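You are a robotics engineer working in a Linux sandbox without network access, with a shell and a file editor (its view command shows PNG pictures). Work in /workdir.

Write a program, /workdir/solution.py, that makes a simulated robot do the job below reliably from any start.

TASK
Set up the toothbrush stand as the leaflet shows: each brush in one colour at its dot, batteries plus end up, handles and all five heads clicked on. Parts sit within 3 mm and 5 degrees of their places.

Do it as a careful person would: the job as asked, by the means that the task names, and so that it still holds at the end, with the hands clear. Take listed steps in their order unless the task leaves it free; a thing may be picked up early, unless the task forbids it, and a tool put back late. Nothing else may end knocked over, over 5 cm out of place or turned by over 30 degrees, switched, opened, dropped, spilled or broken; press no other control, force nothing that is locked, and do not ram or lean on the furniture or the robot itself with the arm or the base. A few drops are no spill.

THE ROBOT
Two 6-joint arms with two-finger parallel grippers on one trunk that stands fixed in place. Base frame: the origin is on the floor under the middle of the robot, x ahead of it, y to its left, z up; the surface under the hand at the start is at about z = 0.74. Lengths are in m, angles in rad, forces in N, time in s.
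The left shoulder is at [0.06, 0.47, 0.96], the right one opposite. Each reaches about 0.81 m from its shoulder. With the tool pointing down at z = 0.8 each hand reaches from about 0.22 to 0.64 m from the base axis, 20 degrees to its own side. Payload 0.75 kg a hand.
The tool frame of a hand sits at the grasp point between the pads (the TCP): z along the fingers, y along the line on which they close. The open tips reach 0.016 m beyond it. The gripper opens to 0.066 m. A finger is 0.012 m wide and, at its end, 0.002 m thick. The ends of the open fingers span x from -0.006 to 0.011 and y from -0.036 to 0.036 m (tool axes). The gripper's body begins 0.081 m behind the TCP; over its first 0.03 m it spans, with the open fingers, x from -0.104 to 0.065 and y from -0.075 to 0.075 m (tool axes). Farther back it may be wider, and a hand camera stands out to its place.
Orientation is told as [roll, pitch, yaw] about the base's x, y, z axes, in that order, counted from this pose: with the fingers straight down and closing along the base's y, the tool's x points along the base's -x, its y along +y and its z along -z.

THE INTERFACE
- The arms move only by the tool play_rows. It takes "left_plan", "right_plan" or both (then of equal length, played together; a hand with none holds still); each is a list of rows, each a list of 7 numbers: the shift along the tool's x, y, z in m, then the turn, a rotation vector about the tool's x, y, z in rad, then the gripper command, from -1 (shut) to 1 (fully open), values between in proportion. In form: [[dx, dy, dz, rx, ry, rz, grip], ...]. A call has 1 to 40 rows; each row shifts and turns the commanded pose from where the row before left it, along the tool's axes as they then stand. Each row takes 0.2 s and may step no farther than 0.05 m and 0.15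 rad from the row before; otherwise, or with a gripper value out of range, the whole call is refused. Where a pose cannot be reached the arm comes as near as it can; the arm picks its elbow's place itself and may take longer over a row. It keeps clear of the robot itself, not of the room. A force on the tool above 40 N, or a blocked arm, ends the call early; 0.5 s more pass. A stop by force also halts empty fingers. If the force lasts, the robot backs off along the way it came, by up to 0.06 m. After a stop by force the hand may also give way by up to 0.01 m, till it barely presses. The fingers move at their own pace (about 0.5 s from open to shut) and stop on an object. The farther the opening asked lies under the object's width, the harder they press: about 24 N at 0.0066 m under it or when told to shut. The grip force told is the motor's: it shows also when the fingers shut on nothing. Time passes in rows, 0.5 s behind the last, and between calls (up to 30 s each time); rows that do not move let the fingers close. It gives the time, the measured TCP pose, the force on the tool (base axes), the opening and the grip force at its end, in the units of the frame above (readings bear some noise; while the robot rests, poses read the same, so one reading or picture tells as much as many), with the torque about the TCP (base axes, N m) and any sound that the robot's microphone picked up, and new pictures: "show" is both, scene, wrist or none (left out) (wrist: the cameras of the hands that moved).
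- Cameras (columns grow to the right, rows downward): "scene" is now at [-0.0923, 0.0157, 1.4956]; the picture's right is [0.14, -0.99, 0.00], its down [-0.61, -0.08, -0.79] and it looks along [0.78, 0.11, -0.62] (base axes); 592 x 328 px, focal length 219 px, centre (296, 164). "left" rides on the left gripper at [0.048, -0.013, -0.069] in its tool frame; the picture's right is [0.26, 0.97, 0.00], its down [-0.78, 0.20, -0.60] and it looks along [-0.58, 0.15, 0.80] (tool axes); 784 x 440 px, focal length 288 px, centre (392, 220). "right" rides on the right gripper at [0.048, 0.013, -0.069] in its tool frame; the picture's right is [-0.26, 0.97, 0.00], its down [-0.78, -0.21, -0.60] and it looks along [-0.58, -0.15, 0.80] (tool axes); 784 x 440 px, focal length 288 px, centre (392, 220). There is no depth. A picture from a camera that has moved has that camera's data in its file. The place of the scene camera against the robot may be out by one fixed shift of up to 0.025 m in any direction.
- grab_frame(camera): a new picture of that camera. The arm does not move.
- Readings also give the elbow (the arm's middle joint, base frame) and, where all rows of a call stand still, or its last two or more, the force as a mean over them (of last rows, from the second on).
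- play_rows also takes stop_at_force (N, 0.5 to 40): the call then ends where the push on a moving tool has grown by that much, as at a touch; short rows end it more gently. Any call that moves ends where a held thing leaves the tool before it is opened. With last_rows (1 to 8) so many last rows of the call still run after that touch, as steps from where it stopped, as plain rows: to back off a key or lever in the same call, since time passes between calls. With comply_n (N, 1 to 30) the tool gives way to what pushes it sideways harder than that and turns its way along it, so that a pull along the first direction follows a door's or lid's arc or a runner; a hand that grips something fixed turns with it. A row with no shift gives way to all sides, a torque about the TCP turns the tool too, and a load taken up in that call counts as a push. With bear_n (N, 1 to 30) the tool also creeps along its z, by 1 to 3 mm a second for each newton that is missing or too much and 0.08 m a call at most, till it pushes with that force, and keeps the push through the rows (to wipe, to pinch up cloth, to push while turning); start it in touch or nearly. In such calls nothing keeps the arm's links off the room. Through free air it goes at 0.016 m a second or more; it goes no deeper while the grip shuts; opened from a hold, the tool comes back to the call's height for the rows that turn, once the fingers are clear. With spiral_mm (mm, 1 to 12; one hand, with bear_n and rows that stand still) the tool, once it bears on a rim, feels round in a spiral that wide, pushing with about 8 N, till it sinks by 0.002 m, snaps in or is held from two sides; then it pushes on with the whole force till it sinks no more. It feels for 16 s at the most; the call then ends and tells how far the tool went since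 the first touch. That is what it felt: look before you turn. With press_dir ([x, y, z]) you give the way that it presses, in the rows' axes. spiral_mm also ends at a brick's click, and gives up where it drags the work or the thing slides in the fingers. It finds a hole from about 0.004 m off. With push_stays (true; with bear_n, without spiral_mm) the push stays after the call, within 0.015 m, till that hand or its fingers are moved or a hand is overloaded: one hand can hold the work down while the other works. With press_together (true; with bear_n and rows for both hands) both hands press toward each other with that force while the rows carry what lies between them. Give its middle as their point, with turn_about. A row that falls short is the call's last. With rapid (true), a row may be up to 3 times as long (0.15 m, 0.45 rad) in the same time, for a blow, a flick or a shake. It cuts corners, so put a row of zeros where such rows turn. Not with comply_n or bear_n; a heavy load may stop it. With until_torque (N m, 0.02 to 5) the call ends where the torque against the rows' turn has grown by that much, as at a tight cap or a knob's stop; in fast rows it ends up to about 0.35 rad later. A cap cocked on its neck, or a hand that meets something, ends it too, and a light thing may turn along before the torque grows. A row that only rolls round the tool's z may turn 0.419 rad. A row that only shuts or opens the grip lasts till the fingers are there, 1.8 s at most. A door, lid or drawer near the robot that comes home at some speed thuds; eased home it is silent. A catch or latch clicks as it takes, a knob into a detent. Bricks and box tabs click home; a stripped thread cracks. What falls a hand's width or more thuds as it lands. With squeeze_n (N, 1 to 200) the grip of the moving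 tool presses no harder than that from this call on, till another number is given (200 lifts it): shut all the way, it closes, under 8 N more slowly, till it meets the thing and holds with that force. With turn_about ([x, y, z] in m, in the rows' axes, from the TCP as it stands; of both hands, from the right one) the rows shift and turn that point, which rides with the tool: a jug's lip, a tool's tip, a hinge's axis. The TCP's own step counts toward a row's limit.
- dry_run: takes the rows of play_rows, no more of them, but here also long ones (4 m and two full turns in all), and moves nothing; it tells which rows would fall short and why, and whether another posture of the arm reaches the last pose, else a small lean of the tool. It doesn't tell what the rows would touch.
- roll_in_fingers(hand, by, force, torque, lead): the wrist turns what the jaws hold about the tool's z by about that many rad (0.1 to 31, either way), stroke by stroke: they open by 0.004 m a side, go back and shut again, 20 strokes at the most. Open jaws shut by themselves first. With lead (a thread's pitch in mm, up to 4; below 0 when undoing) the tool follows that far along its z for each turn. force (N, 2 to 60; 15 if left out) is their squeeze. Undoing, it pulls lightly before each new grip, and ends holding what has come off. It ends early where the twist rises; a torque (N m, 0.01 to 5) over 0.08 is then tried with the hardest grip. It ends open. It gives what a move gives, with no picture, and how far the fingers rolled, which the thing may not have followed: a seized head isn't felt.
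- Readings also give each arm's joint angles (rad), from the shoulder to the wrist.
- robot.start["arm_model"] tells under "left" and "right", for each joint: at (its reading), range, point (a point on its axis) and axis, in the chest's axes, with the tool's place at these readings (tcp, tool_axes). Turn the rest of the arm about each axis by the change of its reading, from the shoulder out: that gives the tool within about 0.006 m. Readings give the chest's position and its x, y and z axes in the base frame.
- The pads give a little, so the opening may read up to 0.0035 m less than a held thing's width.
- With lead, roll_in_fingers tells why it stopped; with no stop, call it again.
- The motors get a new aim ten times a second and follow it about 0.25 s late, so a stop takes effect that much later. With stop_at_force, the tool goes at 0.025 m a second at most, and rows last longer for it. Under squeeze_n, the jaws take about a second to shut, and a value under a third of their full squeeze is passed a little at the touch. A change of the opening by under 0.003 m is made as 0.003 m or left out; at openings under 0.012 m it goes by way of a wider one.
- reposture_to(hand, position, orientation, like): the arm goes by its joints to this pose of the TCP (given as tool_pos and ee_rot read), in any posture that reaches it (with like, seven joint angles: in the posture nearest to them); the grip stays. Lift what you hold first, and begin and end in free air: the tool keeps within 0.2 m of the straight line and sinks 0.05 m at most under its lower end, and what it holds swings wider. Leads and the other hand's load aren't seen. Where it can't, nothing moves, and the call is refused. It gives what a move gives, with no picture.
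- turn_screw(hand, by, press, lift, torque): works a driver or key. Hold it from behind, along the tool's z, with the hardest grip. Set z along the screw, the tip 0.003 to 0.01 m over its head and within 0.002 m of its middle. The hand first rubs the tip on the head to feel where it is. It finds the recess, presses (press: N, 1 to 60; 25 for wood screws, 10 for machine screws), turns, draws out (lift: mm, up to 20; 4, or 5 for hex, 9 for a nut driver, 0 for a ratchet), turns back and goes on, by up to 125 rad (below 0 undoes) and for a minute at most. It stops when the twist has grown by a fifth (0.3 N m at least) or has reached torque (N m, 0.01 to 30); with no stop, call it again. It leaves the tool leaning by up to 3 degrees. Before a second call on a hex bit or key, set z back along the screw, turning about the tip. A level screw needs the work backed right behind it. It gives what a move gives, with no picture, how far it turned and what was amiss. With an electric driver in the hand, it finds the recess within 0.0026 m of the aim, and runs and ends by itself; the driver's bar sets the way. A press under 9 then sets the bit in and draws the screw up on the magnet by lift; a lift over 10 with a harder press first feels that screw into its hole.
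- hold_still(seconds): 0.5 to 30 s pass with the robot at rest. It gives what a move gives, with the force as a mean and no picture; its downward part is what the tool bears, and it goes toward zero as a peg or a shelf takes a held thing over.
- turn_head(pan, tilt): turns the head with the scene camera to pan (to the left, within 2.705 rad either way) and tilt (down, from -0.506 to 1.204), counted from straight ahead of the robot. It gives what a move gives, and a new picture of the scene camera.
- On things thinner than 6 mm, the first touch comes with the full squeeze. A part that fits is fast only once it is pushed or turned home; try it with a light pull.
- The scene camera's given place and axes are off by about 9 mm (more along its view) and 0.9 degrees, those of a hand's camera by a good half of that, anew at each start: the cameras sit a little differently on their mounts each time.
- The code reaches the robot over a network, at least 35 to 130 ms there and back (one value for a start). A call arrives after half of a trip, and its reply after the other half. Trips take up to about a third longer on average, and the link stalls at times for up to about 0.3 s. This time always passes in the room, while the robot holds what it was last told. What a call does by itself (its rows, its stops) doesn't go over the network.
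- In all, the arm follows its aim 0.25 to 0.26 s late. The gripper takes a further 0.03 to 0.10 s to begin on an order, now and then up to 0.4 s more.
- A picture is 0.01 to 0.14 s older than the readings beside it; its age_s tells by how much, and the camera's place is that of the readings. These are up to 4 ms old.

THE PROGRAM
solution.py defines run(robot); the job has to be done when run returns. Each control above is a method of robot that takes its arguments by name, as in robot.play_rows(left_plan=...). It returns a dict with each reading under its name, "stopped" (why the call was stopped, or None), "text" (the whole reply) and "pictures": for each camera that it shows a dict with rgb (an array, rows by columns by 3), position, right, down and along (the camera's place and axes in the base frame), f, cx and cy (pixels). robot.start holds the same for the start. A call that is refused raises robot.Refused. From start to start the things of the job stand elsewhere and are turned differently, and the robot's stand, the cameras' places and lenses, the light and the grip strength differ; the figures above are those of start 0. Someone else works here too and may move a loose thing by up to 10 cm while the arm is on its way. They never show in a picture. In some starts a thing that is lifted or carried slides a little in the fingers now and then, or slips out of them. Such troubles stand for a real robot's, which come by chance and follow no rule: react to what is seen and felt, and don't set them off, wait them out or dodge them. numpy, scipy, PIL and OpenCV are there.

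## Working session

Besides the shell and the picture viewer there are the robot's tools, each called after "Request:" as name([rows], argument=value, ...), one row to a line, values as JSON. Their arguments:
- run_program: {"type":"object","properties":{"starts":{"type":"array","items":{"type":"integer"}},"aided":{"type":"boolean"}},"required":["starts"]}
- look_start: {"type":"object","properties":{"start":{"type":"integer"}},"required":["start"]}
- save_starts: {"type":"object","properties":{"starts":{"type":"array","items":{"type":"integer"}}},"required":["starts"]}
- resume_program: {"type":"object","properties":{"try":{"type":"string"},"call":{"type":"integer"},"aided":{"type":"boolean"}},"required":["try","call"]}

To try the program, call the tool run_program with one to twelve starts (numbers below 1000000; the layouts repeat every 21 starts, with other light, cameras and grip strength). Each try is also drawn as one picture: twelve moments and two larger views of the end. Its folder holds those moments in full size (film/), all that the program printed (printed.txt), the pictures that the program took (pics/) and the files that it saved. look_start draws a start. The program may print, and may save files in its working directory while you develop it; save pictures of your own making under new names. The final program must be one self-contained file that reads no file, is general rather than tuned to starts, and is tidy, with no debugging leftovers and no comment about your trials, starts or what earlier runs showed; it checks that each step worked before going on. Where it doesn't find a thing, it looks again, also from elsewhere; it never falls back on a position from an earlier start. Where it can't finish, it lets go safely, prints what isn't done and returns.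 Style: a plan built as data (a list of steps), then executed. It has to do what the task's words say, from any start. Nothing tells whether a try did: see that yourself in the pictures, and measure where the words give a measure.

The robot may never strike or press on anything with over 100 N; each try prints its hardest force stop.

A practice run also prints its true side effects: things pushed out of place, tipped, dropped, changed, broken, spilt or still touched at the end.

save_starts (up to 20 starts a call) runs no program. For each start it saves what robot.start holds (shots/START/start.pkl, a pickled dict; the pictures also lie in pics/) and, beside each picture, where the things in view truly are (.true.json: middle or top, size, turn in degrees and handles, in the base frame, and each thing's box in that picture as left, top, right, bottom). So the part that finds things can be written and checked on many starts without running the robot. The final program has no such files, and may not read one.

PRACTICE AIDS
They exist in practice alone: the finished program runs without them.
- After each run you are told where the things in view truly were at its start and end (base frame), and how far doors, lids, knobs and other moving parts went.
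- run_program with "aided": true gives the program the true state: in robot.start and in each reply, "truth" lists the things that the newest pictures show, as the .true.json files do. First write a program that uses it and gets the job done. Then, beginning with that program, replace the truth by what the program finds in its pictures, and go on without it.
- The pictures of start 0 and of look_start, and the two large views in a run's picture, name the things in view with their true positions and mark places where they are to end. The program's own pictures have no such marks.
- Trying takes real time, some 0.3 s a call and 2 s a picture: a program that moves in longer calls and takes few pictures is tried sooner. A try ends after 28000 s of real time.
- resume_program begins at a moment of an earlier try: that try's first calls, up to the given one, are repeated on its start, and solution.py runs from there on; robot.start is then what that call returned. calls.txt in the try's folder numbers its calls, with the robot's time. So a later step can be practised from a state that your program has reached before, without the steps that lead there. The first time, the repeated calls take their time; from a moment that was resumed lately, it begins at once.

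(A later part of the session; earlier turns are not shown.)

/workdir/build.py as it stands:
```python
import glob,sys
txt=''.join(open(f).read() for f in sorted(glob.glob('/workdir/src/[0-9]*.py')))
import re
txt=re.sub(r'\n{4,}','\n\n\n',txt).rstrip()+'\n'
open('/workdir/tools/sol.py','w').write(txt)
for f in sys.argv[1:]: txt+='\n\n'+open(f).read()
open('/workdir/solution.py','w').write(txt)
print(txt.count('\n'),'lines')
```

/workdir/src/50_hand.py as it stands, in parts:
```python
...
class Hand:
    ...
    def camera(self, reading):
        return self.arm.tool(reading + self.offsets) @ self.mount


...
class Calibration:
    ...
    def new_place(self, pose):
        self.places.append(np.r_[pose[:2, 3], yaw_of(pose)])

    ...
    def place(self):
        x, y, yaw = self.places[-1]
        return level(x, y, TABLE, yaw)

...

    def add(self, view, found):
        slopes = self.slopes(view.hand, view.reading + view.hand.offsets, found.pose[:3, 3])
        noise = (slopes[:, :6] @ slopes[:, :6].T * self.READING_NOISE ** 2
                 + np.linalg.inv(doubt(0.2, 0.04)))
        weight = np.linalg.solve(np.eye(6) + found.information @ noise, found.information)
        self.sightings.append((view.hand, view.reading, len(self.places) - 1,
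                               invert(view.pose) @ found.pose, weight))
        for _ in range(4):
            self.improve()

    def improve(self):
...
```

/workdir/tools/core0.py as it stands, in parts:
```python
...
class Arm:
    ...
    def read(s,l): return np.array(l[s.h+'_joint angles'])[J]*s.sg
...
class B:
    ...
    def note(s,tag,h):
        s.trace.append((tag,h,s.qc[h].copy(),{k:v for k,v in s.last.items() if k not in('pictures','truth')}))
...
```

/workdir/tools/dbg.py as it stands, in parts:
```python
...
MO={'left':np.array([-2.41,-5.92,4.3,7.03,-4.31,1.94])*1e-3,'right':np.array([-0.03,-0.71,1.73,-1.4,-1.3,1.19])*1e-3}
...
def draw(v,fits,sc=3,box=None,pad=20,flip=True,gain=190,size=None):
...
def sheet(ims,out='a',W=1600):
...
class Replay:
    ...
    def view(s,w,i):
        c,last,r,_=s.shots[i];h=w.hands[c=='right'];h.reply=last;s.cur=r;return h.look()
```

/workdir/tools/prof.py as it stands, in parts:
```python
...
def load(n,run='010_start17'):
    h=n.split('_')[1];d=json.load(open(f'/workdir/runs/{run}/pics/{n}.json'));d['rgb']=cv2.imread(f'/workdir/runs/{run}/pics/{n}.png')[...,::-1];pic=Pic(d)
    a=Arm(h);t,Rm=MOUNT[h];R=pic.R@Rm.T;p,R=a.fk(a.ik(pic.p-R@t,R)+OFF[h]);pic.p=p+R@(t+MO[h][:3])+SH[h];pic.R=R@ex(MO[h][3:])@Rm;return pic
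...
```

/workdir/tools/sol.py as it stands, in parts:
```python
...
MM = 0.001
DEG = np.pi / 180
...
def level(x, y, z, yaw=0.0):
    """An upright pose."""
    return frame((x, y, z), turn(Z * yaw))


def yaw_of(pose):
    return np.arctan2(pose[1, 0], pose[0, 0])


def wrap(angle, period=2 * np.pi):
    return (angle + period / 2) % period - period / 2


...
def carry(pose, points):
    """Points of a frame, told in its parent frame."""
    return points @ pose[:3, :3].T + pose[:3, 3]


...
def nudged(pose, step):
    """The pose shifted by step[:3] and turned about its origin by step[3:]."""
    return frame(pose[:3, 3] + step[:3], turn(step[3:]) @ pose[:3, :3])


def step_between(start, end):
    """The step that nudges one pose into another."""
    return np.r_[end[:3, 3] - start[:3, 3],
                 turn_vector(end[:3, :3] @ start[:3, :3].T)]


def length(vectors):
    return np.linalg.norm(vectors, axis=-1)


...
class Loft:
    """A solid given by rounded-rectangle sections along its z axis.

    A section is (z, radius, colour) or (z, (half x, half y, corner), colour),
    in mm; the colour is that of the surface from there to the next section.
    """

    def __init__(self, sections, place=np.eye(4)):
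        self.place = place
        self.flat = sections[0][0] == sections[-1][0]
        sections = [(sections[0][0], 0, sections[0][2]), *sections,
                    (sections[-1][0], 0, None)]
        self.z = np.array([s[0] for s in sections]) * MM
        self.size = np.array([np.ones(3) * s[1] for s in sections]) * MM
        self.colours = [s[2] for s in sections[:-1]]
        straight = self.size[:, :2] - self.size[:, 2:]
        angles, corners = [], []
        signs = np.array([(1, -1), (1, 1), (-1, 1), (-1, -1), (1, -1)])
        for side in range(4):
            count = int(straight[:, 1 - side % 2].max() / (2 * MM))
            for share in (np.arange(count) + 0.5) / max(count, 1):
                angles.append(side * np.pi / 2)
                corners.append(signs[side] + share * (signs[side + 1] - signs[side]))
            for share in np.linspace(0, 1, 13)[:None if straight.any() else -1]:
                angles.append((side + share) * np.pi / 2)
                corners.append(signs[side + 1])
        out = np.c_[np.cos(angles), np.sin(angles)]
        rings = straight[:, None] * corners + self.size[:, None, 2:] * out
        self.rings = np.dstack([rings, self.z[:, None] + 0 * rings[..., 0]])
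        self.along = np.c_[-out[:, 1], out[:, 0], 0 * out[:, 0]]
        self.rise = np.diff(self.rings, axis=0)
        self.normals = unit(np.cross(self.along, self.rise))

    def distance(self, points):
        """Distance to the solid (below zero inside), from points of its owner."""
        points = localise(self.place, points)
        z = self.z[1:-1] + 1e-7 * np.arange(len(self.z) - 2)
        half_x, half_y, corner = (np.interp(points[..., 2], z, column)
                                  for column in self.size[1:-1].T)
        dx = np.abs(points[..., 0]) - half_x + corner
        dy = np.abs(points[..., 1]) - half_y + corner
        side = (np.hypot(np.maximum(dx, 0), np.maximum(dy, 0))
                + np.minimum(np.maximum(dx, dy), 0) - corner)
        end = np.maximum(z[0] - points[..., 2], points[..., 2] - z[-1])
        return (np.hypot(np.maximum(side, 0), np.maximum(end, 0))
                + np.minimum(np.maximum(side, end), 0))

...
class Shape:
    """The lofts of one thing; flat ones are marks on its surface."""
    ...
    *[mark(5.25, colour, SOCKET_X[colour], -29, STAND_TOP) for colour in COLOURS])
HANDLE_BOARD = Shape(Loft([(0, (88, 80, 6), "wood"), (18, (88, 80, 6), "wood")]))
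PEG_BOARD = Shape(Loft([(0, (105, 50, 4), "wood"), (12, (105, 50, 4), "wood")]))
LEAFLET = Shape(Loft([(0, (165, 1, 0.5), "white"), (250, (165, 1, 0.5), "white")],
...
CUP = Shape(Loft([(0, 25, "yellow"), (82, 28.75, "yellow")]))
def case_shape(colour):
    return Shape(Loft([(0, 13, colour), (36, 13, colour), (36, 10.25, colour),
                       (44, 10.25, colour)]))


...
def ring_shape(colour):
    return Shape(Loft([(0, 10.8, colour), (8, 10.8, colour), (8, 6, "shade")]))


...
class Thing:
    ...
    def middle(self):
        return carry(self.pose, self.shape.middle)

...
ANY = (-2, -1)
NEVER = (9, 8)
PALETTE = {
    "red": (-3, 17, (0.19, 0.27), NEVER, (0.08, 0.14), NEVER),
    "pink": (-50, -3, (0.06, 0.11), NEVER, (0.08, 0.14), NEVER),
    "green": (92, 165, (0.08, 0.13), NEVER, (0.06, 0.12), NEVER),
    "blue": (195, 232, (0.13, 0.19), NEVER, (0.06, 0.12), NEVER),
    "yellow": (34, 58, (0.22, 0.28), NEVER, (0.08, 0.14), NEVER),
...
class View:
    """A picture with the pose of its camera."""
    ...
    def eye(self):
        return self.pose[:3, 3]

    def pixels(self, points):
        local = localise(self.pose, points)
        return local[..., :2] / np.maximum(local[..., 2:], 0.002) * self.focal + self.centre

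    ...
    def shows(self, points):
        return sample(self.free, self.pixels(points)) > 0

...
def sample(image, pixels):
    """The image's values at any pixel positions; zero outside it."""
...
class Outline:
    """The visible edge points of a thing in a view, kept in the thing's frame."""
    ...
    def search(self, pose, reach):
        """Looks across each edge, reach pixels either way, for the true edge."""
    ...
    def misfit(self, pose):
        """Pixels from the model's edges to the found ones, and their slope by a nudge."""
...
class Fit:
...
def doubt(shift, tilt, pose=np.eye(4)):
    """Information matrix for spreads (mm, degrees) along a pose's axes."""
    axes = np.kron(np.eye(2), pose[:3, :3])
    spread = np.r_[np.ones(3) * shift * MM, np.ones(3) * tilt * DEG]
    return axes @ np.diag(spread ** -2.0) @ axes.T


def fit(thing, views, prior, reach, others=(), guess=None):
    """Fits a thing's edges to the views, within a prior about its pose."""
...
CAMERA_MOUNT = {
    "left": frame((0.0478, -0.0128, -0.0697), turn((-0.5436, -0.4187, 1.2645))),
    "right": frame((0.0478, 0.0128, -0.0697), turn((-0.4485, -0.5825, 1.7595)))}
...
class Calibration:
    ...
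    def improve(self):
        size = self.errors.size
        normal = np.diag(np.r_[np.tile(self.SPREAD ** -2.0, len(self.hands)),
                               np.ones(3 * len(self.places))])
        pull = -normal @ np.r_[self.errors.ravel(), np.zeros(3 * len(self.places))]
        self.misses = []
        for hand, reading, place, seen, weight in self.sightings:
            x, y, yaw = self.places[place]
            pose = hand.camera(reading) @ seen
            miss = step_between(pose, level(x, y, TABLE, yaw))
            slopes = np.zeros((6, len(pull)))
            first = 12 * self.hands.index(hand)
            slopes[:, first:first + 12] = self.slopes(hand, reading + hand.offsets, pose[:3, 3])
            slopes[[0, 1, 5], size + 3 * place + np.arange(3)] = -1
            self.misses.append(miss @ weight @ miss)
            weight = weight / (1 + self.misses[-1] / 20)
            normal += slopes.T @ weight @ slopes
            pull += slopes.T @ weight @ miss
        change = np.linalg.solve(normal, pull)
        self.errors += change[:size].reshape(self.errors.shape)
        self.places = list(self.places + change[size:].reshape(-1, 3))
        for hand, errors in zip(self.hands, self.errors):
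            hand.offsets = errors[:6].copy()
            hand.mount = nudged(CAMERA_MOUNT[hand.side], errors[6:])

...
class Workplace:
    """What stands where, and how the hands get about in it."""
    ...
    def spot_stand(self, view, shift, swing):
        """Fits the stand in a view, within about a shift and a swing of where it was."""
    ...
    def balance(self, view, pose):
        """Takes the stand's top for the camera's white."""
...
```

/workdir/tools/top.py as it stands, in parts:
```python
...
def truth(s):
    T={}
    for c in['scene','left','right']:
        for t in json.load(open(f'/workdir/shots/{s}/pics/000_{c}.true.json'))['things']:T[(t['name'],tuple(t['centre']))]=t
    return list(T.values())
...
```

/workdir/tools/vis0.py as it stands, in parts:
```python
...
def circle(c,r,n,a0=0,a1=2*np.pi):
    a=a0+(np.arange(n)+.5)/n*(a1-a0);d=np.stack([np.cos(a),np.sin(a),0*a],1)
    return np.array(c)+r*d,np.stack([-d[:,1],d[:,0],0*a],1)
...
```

View /workdir/view/a.png

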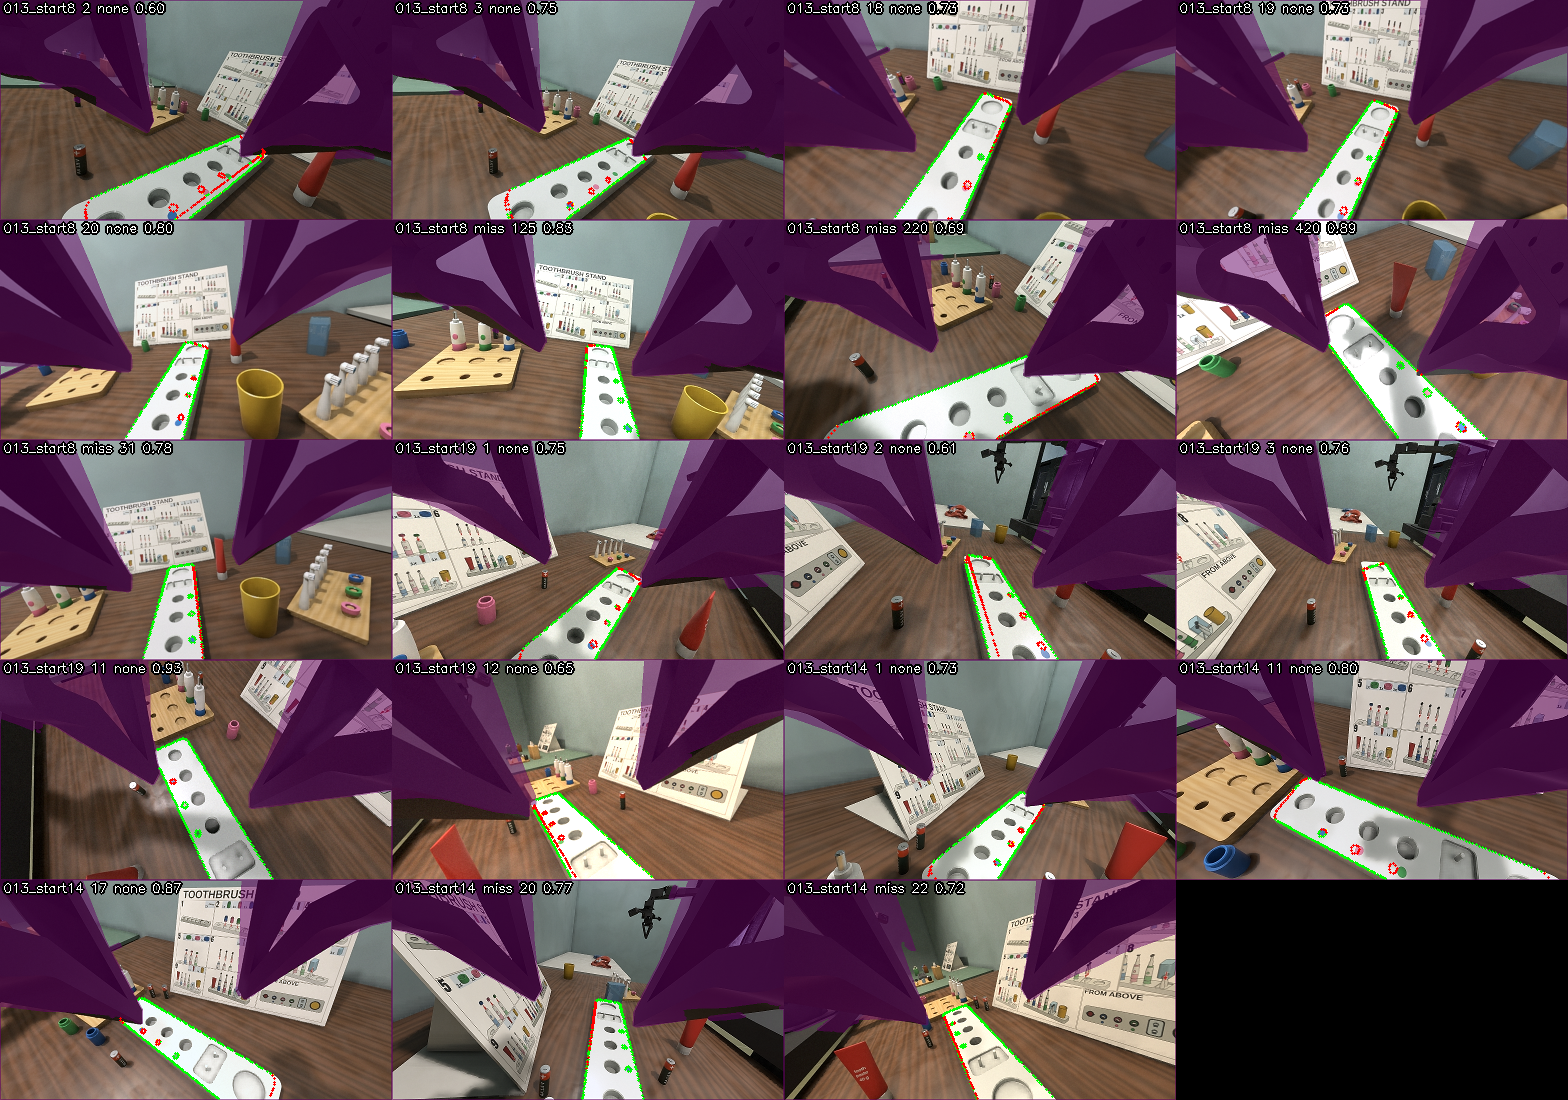

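```bash
cd /workdir/tools; cat >> dbg.py <<'E'
def recal(r,n=24,verbose=False):
    w=Workplace(r);t=[t for t in r.truth.values() if 'stand' in t['name']][0];w.stand.pose=level(*t['centre'][:2],.74,t['yaw']*DEG);V=[];c=w.calibration
    for i in range(n):
        v=r.view(w,i);f=w.spot_stand(v,.05,12*DEG);V.append(v)
        if f:
            if not c.places:c.new_place(f.pose)
            c.add(v,f);w.balance(v,f.pose);w.stand.pose=c.place
    for reach in(12,6,4):
        F=[]
        for v in V:
            v.pose=v.hand.camera(v.reading);F.append(fit(w.stand,[v],doubt(reach/2,reach/12),reach))
        c.sightings=[]
        for v,f in zip(V,F):
            if f.match>.6:c.add(v,f) if 0 else c.note(v,f)
        c.solve();w.stand.pose=c.place
        if verbose:print(np.round([f.match for f in F],2),np.round(c.misses),c.errors*1e3,c.place[:2,3]*1e3,t['centre'],sep='\n')
    V=[r.view(w,i) for i in range(len(r.shots))]
    return w,V
E
cd ../src; python - <<'E'
s=open('50_hand.py').read()
s=s.replace("    def add(self, view, found):\n","    def note(self, view, found):\n")
s=s.replace("""        for _ in range(4):
            self.improve()
""","""
    def add(self, view, found):
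        self.note(view, found)
        self.solve()

    def solve(self):
        for _ in range(4):
            self.improve()
""")
open('50_hand.py','w').write(s)
E
cd ..; python build.py; cd tools; cat > t4.py <<'E'
from dbg import *
for run in['013_start8','013_start19','013_start14','013_start3']:
    r=Replay(run);w,V=recal(r,verbose=0);c=w.calibration;t=[t for t in r.truth.values() if 'stand' in t['name']][0]
    print(np.round(c.misses),c.errors*1e3,c.place[:2,3]*1e3,yaw_of(c.place)/DEG,t['centre'],t['yaw'],sep='\n')
    E={0:[],1:[]}
    for (n,_),t in r.truth.items():
        if 'case' in n and not t['tilt'] or 'cup' in n or 'ring' in n:
            sh=case_shape(n.split()[0]) if 'case' in n else CUP if 'cup' in n else ring_shape(n.split()[0]);th=Thing('','',sh,'',level(*t['centre'][:2],t['foot_top_z'][0]))
            for k in(0,1):
                vs=[v for v in V if v.hand is w.hands[k] and v.shows(th.middle[None])[0] and length(v.eye-th.middle)<.38]
                if len(vs)>1:
                    f=fit(th,vs,doubt(8,.1),8);print('   ',n,k,len(vs),step_between(th.pose,f.pose)[:3]*1e3,round(f.match,2))
    if run=='013_start3':
        ims=[]
        T={n:t for (n,_),t in r.truth.items()}
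        for n,z,back in(('green brush handle',.758,.058),('green marker ring',.752,0)):
            t=T[n];P=level(*t['centre'][:2],z,(t['yaw']-(180 if 'ring' in n else 0))*DEG);g=np.stack(np.meshgrid(np.arange(-.15,.15,.0005),np.arange(.1,-.2,-.0005),[0]),-1)[:,:,0]
            p=carry(P,g);acc=[]
            for v in V:
                if length(v.eye-P[:3,3])<.45:u=v.pixels(p);acc.append(np.where(sample(v.free,u)[...,None]>0,sample(v.rgb,u),np.nan))
            im=np.nan_to_num(np.nanmedian(acc,0)[...,::-1]*200).clip(0,255).astype('u1')
            for a in range(0,600,20):
                for b in range(0,600,20):cv2.circle(im,(a,b),1,(0,0,255) if (a-300)%100==0 and b%100==0 else (255,255,0),-1)
            ims.append(im)
        sheet(ims)
E
python t4.py 2>&1 | grep -v Warn
```

```text
1061 lines
[ 1.  5.  4.  2.  1.  0.  0.  0.  0.  0.  5.  5.  5.  2.  1.  4.  5.  4.  4. 12.  9.  8.]
[[ 24.51  -1.71  -1.87 -63.34 -22.3  -17.66  -1.5    0.6   -7.5    5.29   6.36  -0.89]
 [-21.97   4.99  -4.8   58.89 -19.88 -33.01  -1.31  -9.38   5.57  -1.28  -0.89   0.48]]
[498.46  63.99]
-2.539460423357044
[0.491, 0.064, 0.759]
-3.0
    blue battery case 0 3 [ 4.88  0.47 -0.11] 0.71
    blue marker ring 1 3 [ 5.57 -1.6  -0.57] 0.59
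    pink marker ring 1 5 [ 7.44 -1.04 -0.18] 0.71
    green battery case 0 5 [ 7.41 -0.23  0.04] 0.79
    green marker ring 1 2 [ 6.97 -0.56 -0.64] 0.8
    rinsing cup 0 2 [11.27 -6.17 -5.73] 0.69
    rinsing cup 1 6 [ 7.89 -1.31 -1.74] 0.52
[1. 1. 1. 1. 1. 2. 2. 1. 2. 1. 2. 1. 3. 2. 2. 2. 0. 3. 1. 2. 1.]
[[-24.23   6.44  -6.3   45.16 -40.37 -27.44   3.47   1.75  -1.    -9.41   0.32  -1.92]
 [  6.51   9.44  -9.64 -38.86 -16.99  -4.35  -8.13  -2.8    9.5   -2.58  -1.78  -0.06]]
[488.54 105.81]
-89.47206475947472
[0.483, 0.11, 0.759]
-89.0
    blue battery case 0 3 [ 9.58 -4.63 -2.85] 0.83
    blue marker ring 1 2 [ 5.46 -5.75 -4.64] 0.83
    pink battery case 0 7 [ 6.75 -4.67 -0.72] 0.82
    pink marker ring 1 4 [ 4.76 -4.7  -1.67] 0.83
    green battery case 0 3 [ 6.14 -3.87 -0.23] 0.65
    green marker ring 1 2 [ 6.26 -6.11 -5.68] 0.98
    rinsing cup 1 4 [ 4.69 -2.81  0.07] 0.59
[ 2.  1.  1.  3.  9.  1.  1.  1.  1.  1.  1.  1. 16.  2.  3.  4.  2.  3.  1.  2.  5.  5.  4.  7.]
[[ 10.73   1.09  -0.75 -29.51  19.19 -42.45   0.95  -1.88   1.83   7.69  11.59  -1.65]
 [-13.25   5.81 -11.63  16.74  56.67  42.31   1.89  -1.62   5.29  -1.97  -3.04   2.5 ]]
[529.16  35.18]
-93.2935640139207
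[0.534, 0.036, 0.759]
-93.0
    blue battery case 0 8 [-4.23 -0.8  -0.86] 0.76
    blue marker ring 1 3 [-6.16  1.19  0.85] 0.75
    pink battery case 0 3 [-4.38 -0.83  0.03] 0.84
    pink marker ring 1 2 [-4.86  1.42  0.26] 0.77
    green battery case 0 5 [-4.74 -1.67  0.38] 0.88
    green marker ring 1 3 [-5.96  0.71 -1.21] 0.88
    rinsing cup 1 2 [-8.31 -1.5   2.99] 0.87
[1. 2. 1. 1. 4. 2. 1. 1. 3. 1. 2. 1. 2. 3. 4. 3. 7. 3. 1. 2. 2. 4. 3. 1.]
[[-11.27   3.47  -6.56  28.51 -26.38  -9.18   1.1    1.22   1.45   8.06   8.02  -0.78]
 [-47.   -10.35   8.01 118.38  -4.7   54.18   4.43   1.58  -0.34 -11.16  -3.09   2.49]]
[ 469.09 -112.21]
-148.17466312684294
[0.466, -0.113, 0.759]
-147.0
    blue battery case 0 2 [ 4.45 -1.16  1.6 ] 0.78
    pink marker ring 1 3 [-0.7   0.01  2.48] 0.67
    green battery case 0 5 [ 5.23 -0.6  -0.22] 0.83
    green battery case 1 2 [ 7.3   2.42 -3.05] 0.91
    green marker ring 1 3 [-1.96  0.6   2.76] 0.81
    rinsing cup 1 2 [-0.11  2.55 -0.93] 0.54
```

View /workdir/view/a.png

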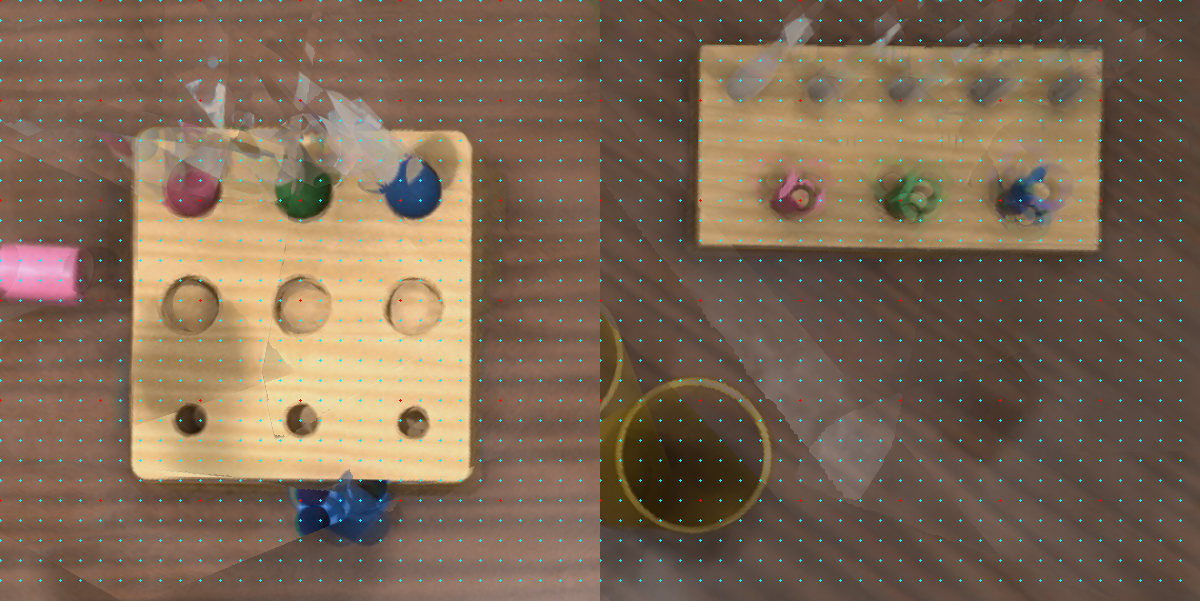

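```bash
cd /workdir/tools; cat > t5.py <<'E'
from dbg import *
st,L,T=pickle.load(open('/workdir/runs/009_start17/log.pkl','rb'))
print([(n,c,l[c+'_opening'] if c!='scene' else 0) for n,c,r,l,k in L][-16:])
ims=[]
for run,i in(('013_start8',4),('013_start8',20)):
    r=Replay(run);c,last,rep,_=r.shots[i];ims.append(cv2.resize(np.clip((rep['pictures'][c]['rgb'][::-1,::-1,::-1]/255.)**.6*255,0,255).astype('u1')[90:330,170:620],None,fx=1.75,fy=1.75,interpolation=cv2.INTER_CUBIC))
for n,c,r,l,k in L[-14:]:
    if abs(l[c+'_opening']-.025)<.005 or l[c+'_opening']<.002:ims.append(cv2.resize(np.clip((r['pictures'][c]['rgb'][::-1,::-1,::-1]/255.)**.6*255,0,255).astype('u1')[90:330,170:620],None,fx=1.75,fy=1.75,interpolation=cv2.INTER_CUBIC))
sheet(ims[:6])
E
python t5.py
```

```text
[(None, 'right', 0.066), (None, 'right', 0.066), (None, 'left', 0.0), (None, 'left', 0.006), (None, 'left', 0.0151), (None, 'left', 0.025), (None, 'left', 0.0351), (None, 'left', 0.0499), (None, 'left', 0.066), (None, 'right', 0.0), (None, 'right', 0.006), (None, 'right', 0.0151), (None, 'right', 0.025), (None, 'right', 0.0351), (None, 'right', 0.0499), (None, 'right', 0.066)]
```

View /workdir/view/a.png

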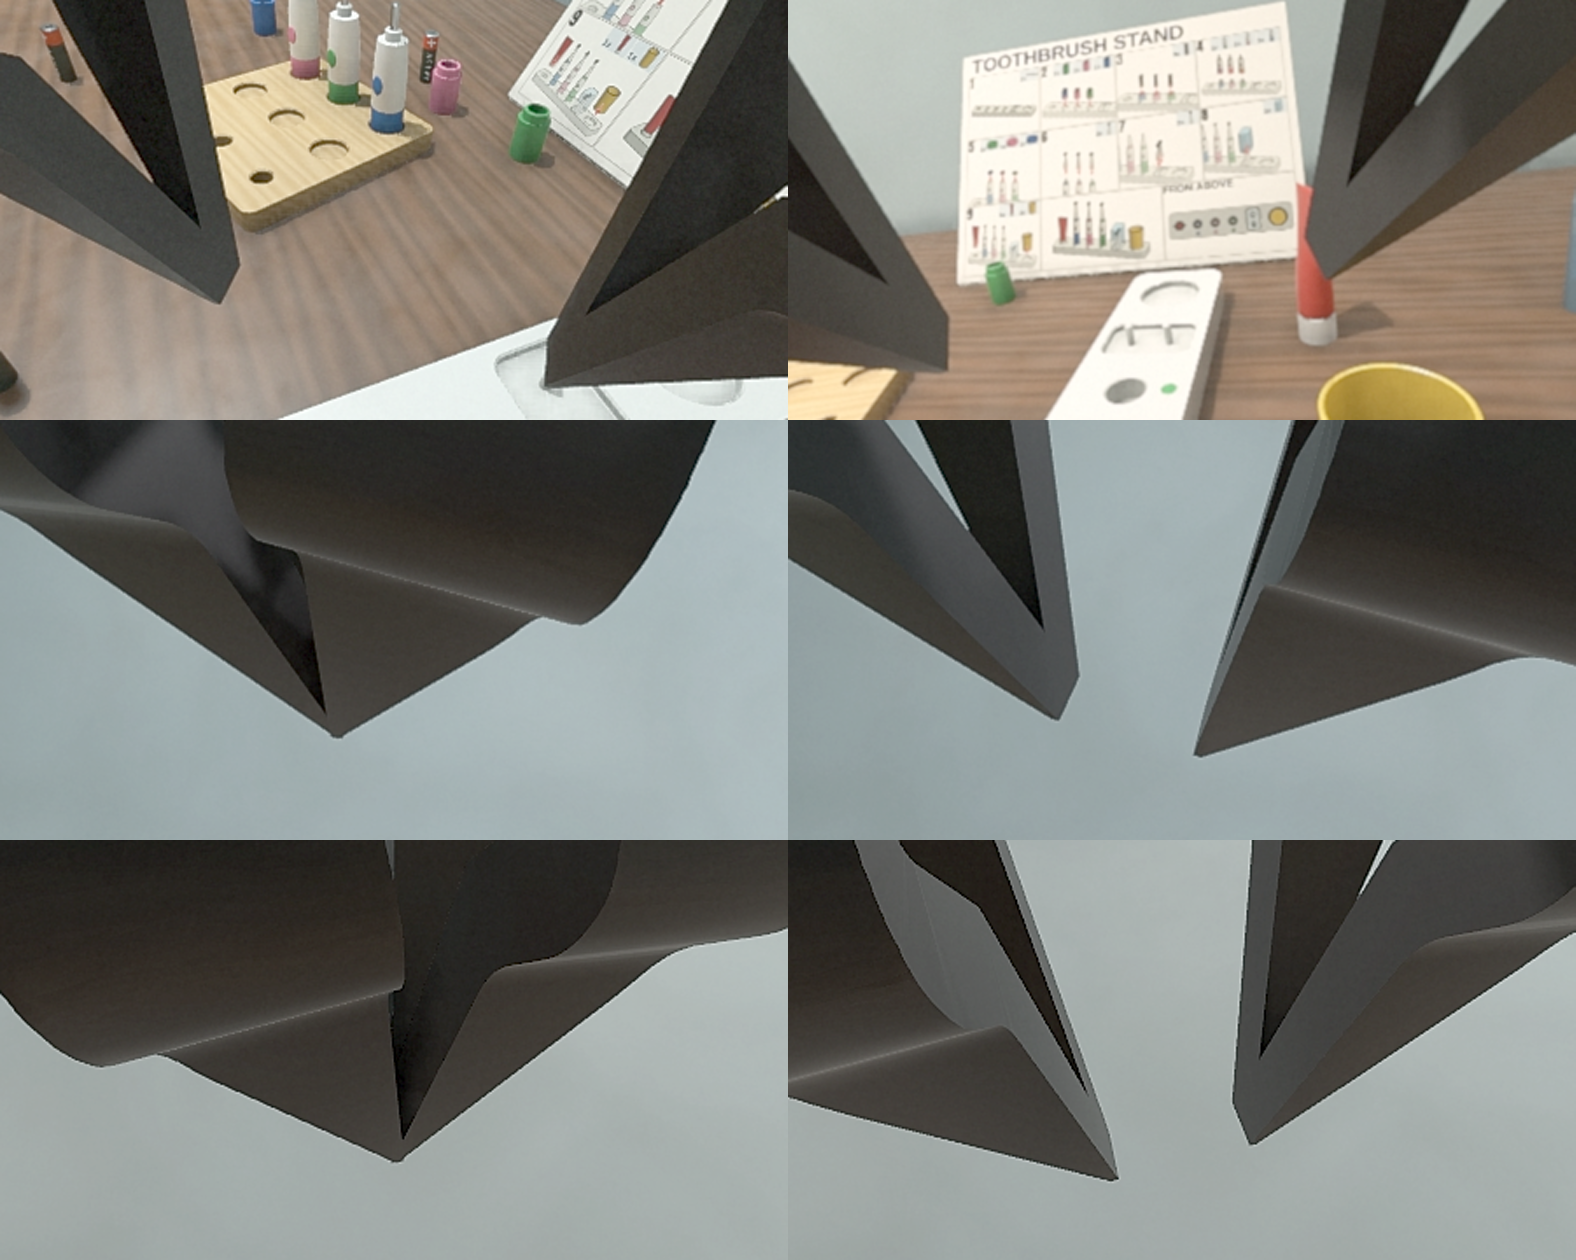

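```bash
cd /workdir/src; python - <<'E'
s=open('20_shapes.py').read()
s=s.replace("""    in mm; the colour is that of the surface from there to the next section.
    \"\"\"

    def __init__(self, sections, place=np.eye(4)):
        self.place = place
""","""    in mm; the colour is that of the surface from there to the next section.
    \"\"\"

    def __init__(self, sections, place=np.eye(4), centres=((0, 0),)):
        self.place = place
        self.centres = np.pad(np.resize(centres, (len(sections), 2)) * MM,
                              ((1, 1), (0, 0)), "edge")
""")
s=s.replace("rings = straight[:, None] * corners + self.size[:, None, 2:] * out\n","rings = self.centres[:, None] + straight[:, None] * corners + self.size[:, None, 2:] * out\n")
s=s.replace("""        half_x, half_y, corner = (np.interp(points[..., 2], z, column)
                                  for column in self.size[1:-1].T)
        dx = np.abs(points[..., 0]) - half_x + corner
        dy = np.abs(points[..., 1]) - half_y + corner
""","""        half_x, half_y, corner, x, y = (np.interp(points[..., 2], z, column)
                                        for column in np.c_[self.size, self.centres][1:-1].T)
        dx = np.abs(points[..., 0] - x) - half_x + corner
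        dy = np.abs(points[..., 1] - y) - half_y + corner
""")
s=s.replace("(88, 80, 6)","(85, 88, 8)").replace("(105, 50, 4)","(100, 50, 1)")
open('20_shapes.py','w').write(s)
s=open('50_hand.py').read()
s=s.replace("        change = np.linalg.solve(normal, pull)\n","        self.normal = normal\n        change = np.linalg.solve(normal, pull)\n")
open('50_hand.py','w').write(s)
E
cd ..; python build.py; cd tools; cat > t6.py <<'E'
from dbg import *
import sol
sol.PALETTE['finger']=(-360,360,ANY,NEVER,ANY,(.5,.25))
def fingers(P,op):
    xa,xb,t,zt,xa2,xc,tc,y0=P;L=[]
    for s in(-1,1):
        l=Loft([(-18,((xc-xa2)/2,tc/2,.1),'finger'),(zt,((xb-xa)/2,t/2,.1),'finger')],centres=[((xc+xa2)/2,s*(op*500+y0+tc/2)),((xa+xb)/2,s*(op*500+y0+t/2))]);l.colours[0]=None;L.append(l)
    return Shape(*L)
D=[]
for run in['013_start8','013_start19','013_start14','013_start3']:
    r=Replay(run);w,V=recal(r);c=w.calibration;t=[t for t in r.truth.values() if 'stand' in t['name']][0]
    N=c.normal.copy();g=np.zeros(len(N))
    for k,(tv,sd) in enumerate(zip([*t['centre'][:2],t['yaw']*DEG],[.5e-3,.5e-3,.3*DEG])):N[24+k,24+k]+=sd**-2;g[24+k]=wrap(tv-c.places[0][k])/sd**2
    C=np.linalg.inv(N);e=c.errors.ravel()+(C@g)[:24]
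    for k,h in enumerate(w.hands):
        i=slice(12*k+6,12*k+12);rgb=np.mean([v.raw for v in V if v.hand is h],0);p=dict(rgb=rgb,f=V[0].focal,cx=392,cy=220)
        D.append(dict(n=run+h.side,side=h.side,pics=[(p,.066)],e=e[i].copy(),e0=e[i].copy(),W=np.linalg.inv(C[i,i])));print(run,e[i]*1e3,np.sqrt(np.diag(C[i,i]))*1e3)
st,L,T=pickle.load(open('/workdir/runs/009_start17/log.pkl','rb'))
for side in('left','right'):
    D.append(dict(n='17'+side,side=side,pics=[(r['pictures'][c],l[c+'_opening']) for n,c,r,l,k in L[-14:] if c==side and l[c+'_opening']>.02],e=MO[side].copy(),e0=MO[side].copy(),W=doubt(2,.3)))
P=np.array([-2,7,1.5,16,-13,14.5,15,0.]);P0=P.copy()
for it,reach in enumerate([16,12,8,6,4,3,3,3,3]):
    n=len(P)+6*len(D);A=np.zeros((n,n));b=np.zeros(n);ims=[];A[:8,:8]+=np.eye(8)/9;b[:8]+=(P0-P)/9;rr=[]
    for k,d in enumerate(D):
        i=slice(8+6*k,14+6*k);A[i,i]+=d['W'];b[i]+=d['W']@(d['e0']-d['e'])
        for p,op in d['pics']:
            M=nudged(CAMERA_MOUNT[d['side']],d['e']);v=View(p,M,np.ones(3)*195);th=Thing('','',fingers(P,op),'',np.eye(4));o=Outline(v,th);o.search(th.pose,reach);e,S=o.misfit(th.pose)
            S=-np.c_[S[:,:3],np.cross(o.points-M[:3,3],S[:,:3])];J=np.zeros((len(e),n));J[:,i]=S
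            u=(o.points[:,2]*1e3+18)/(P[3]+18);x=o.points[:,0]*1e3;lo=P[4]+u*(P[0]-P[4]);hi=P[5]+u*(P[1]-P[5]);a=(x-lo)/(hi-lo);sg=np.sign(o.points[:,1]);y=(abs(o.points[:,1])*1e3-op*500-P[7])/(P[6]+u*(P[2]-P[6]))
            G=-S[:,:3]*1e-3;J[:,:8]=np.c_[G[:,0]*u*(1-a),G[:,0]*u*a,G[:,1]*sg*y*u,G[:,2]*u,G[:,0]*(1-u)*(1-a),G[:,0]*(1-u)*a,G[:,1]*sg*y*(1-u),G[:,1]*sg]
            sc=max(.5,reach/4);wt=o.weight/(1+(e/sc)**2)/(2*sc)**2;A+=J.T@(J*wt[:,None]);b+=J.T@(wt*e);rr.append(np.median(abs(e)))
            if k in(0,3,8):ims.append(draw(v,Fit(th.pose,0,0,0,0,[o]),1.3))
    dx=np.linalg.solve(A,b);P+=dx[:8]
    for k,d in enumerate(D):d['e']+=dx[8+6*k:14+6*k]
print(P,np.sqrt(np.diag(np.linalg.inv(A)))[:8],np.array(rr))
for d in D:x=d['e']-d['e0'];print(d['n'],d['e']*1e3,x*1e3,round(x@d['W']@x,1))
sheet(ims)
E
python t6.py
```

```text
1064 lines
013_start8 [-0.33  1.24 -8.43  6.02  5.07 -1.01] [0.37 0.6  0.57 1.25 1.05 8.48]
013_start8 [ 0.48 -7.01  4.99  5.95 -1.72  0.42] [0.47 0.68 0.86 1.61 0.94 8.48]
013_start19 [  4.05   1.24  -2.56 -10.56   0.5   -2.12] [0.35 0.61 0.54 1.41 1.01 8.47]
013_start19 [-8.07 -3.08  9.5  -3.38 -1.84 -0.07] [0.54 0.63 1.13 1.56 1.18 8.49]
013_start14 [ 0.15 -2.3   2.25  6.27 12.15 -1.5 ] [0.42 0.64 0.68 1.4  0.87 8.48]
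013_start14 [ 0.46 -2.56  6.33 -3.92 -0.96  2.26] [0.44 0.72 0.86 1.64 1.03 8.48]
013_start3 [ 1.98  0.23  1.73  5.38  7.82 -0.8 ] [0.54 0.61 0.79 1.28 0.92 8.48]
013_start3 [  4.75   1.47  -0.37 -11.27  -3.62   2.47] [0.33 0.52 0.39 0.78 1.01 8.47]
[-2.29  8.26  0.9  17.07 -8.88 15.58 15.4   0.73] [0.2  0.17 0.23 0.26 0.22 0.18 0.3  0.08] [0.29 0.31 0.17 0.26 0.26 0.57 0.26 0.25 0.29 0.17 0.27 0.34 0.48 0.33 0.2  0.29]
013_start8left [-0.78  0.39 -8.02  4.11  5.53  2.89] [-0.45 -0.85  0.41 -1.91  0.45  3.9 ] 7.7
013_start8right [-0.6  -7.07  6.05  4.77 -0.55  2.7 ] [-1.07 -0.06  1.06 -1.18  1.17  2.29] 15.2
013_start19left [ 3.88  2.32 -2.21 -7.72  0.07 -4.25] [-0.18  1.07  0.35  2.85 -0.43 -2.13] 9.1
013_start19right [-7.55 -3.85  9.69 -5.1  -2.27 -1.07] [ 0.52 -0.77  0.19 -1.72 -0.43 -1.01] 4.5
013_start14left [ 0.5  -1.98  2.4   7.78 11.71 -8.12] [ 0.36  0.32  0.15  1.51 -0.44 -6.62] 4.7
013_start14right [ 2.46 -2.14  6.78 -2.47 -2.55 -0.82] [ 2.    0.42  0.46  1.46 -1.59 -3.08] 23.1
013_start3left [1.58 0.34 1.49 5.62 7.89 0.98] [-0.4   0.1  -0.23  0.24  0.08  1.78] 0.8
013_start3right [  4.41   1.42  -0.85 -11.7   -3.08   5.39] [-0.33 -0.05 -0.48 -0.42  0.54  2.93] 2.4
17left [-1.97 -5.78  3.35 12.27 -1.76 -3.58] [ 0.44  0.14 -0.95  5.24  2.55 -5.52] 2.6
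17right [ 0.16 -0.74  1.16 -3.41  0.65  6.85] [ 0.19 -0.03 -0.57 -2.01  1.95  5.66] 1.5
```

View /workdir/view/a.png

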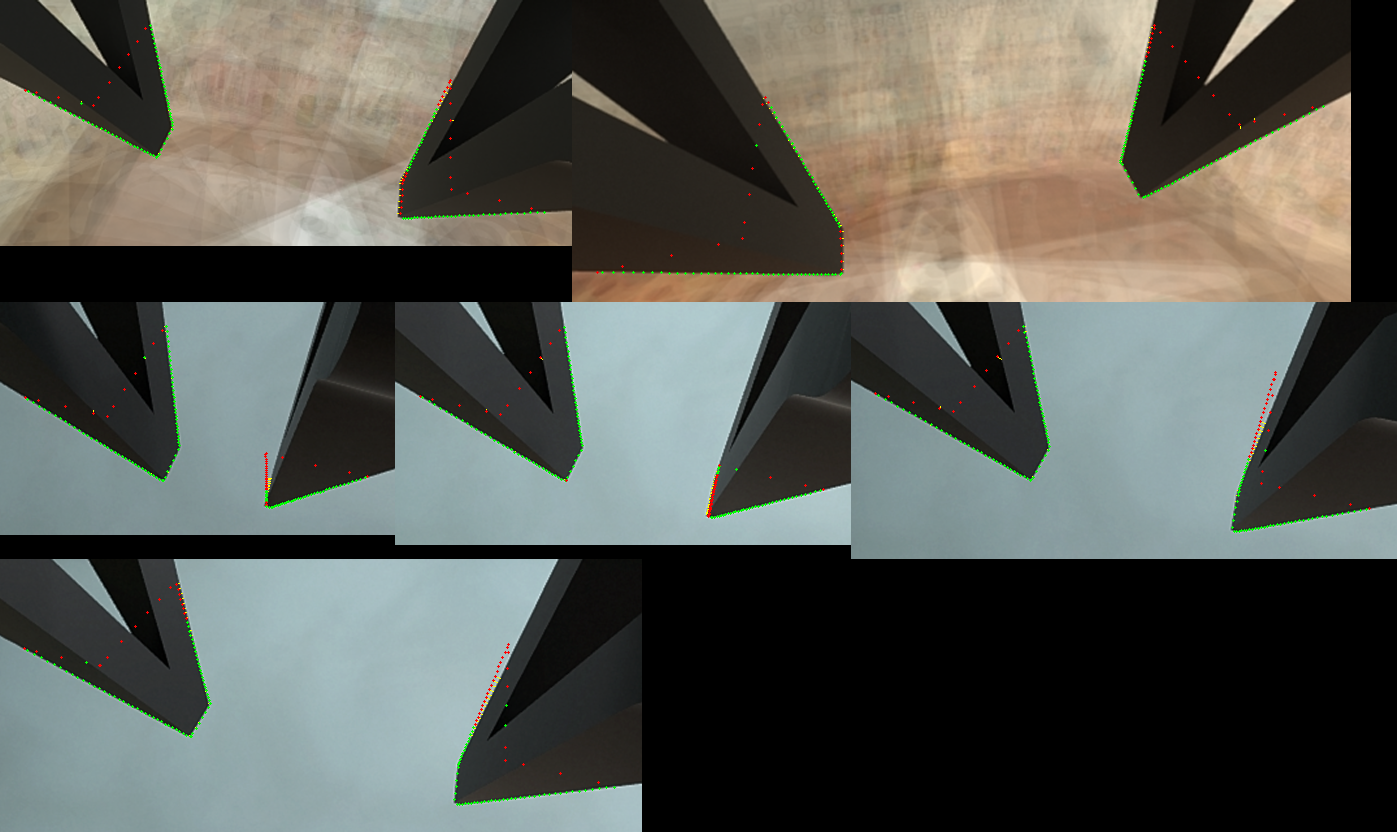

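```bash
cd /workdir/tools; python - <<'E'
s=open('t6.py').read()
s=s.replace("xa,xb,t,zt,xa2,xc,tc,y0=P","xa,xb,t,zt,xa2,xc,tc,y0,y1=P").replace("s*(op*500+y0+tc/2)","s*(op*500+y1+tc/2)").replace("15,0.])","15,0.,2])")
s=s.replace("A[:8,:8]+=np.eye(8)/9;b[:8]","A[:9,:9]+=np.eye(9)/9;b[:9]").replace("8+6*k","9+6*k").replace("14+6*k","15+6*k").replace("dx[:8]","dx[:9]").replace(")))[:8]",")))[:9]")
s=s.replace("op*500-P[7])","op*500-P[7]*u-P[8]*(1-u))").replace("J[:,:8]","J[:,:9]").replace(",G[:,1]*sg]",",G[:,1]*sg*u,G[:,1]*sg*(1-u)]").replace("o.search(th.pose,reach)","o.search(th.pose,reach);o.weight*=o.points[:,2]>-.0178")
open('t6.py','w').write(s)
E
python t6.py | tail -11
```

```text
[ -1.26   8.75   1.83  15.72 -13.1   15.51  13.33  -0.06   3.15] [0.18 0.16 0.18 0.3  0.25 0.18 0.32 0.07 0.1 ] [0.13 0.24 0.19 0.09 0.13 0.42 0.11 0.19 0.14 0.15 0.12 0.09 0.12 0.17 0.13 0.1 ]
013_start8left [-0.76 -0.   -7.97  3.32  5.43  1.33] [-0.43 -1.24  0.46 -2.7   0.36  2.33] 10.8
013_start8right [-0.63 -7.3   6.3   4.33 -0.37  1.46] [-1.11 -0.28  1.32 -1.62  1.35  1.05] 18.4
013_start19left [ 3.75  2.5  -1.72 -7.61  0.27 -3.19] [-0.3   1.26  0.84  2.96 -0.23 -1.07] 14.2
013_start19right [-7.54 -3.62  9.75 -4.26 -2.13 -0.28] [ 0.53 -0.54  0.26 -0.88 -0.29 -0.21] 3.5
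013_start14left [ 0.54 -2.23  2.37  7.19 11.68 -9.25] [ 0.4   0.07  0.12  0.92 -0.47 -7.75] 4.3
013_start14right [ 2.55 -1.27  6.51 -1.2  -2.86  4.36] [ 2.1   1.29  0.19  2.72 -1.9   2.1 ] 29.0
013_start3left [1.57 0.15 1.61 5.14 7.99 0.29] [-0.41 -0.08 -0.12 -0.24  0.17  1.09] 1.0
013_start3right [  4.53   1.9   -1.05 -11.04  -3.53   7.81] [-0.22  0.43 -0.67  0.23  0.09  5.35] 4.1
17left [-2.14 -5.61  4.22 10.85 -2.34 -2.39] [ 0.27  0.31 -0.08  3.82  1.97 -4.33] 1.4
17right [ 0.31 -0.45  1.14 -2.03 -0.66  8.44] [ 0.34  0.26 -0.59 -0.63  0.64  7.25] 2.1
```

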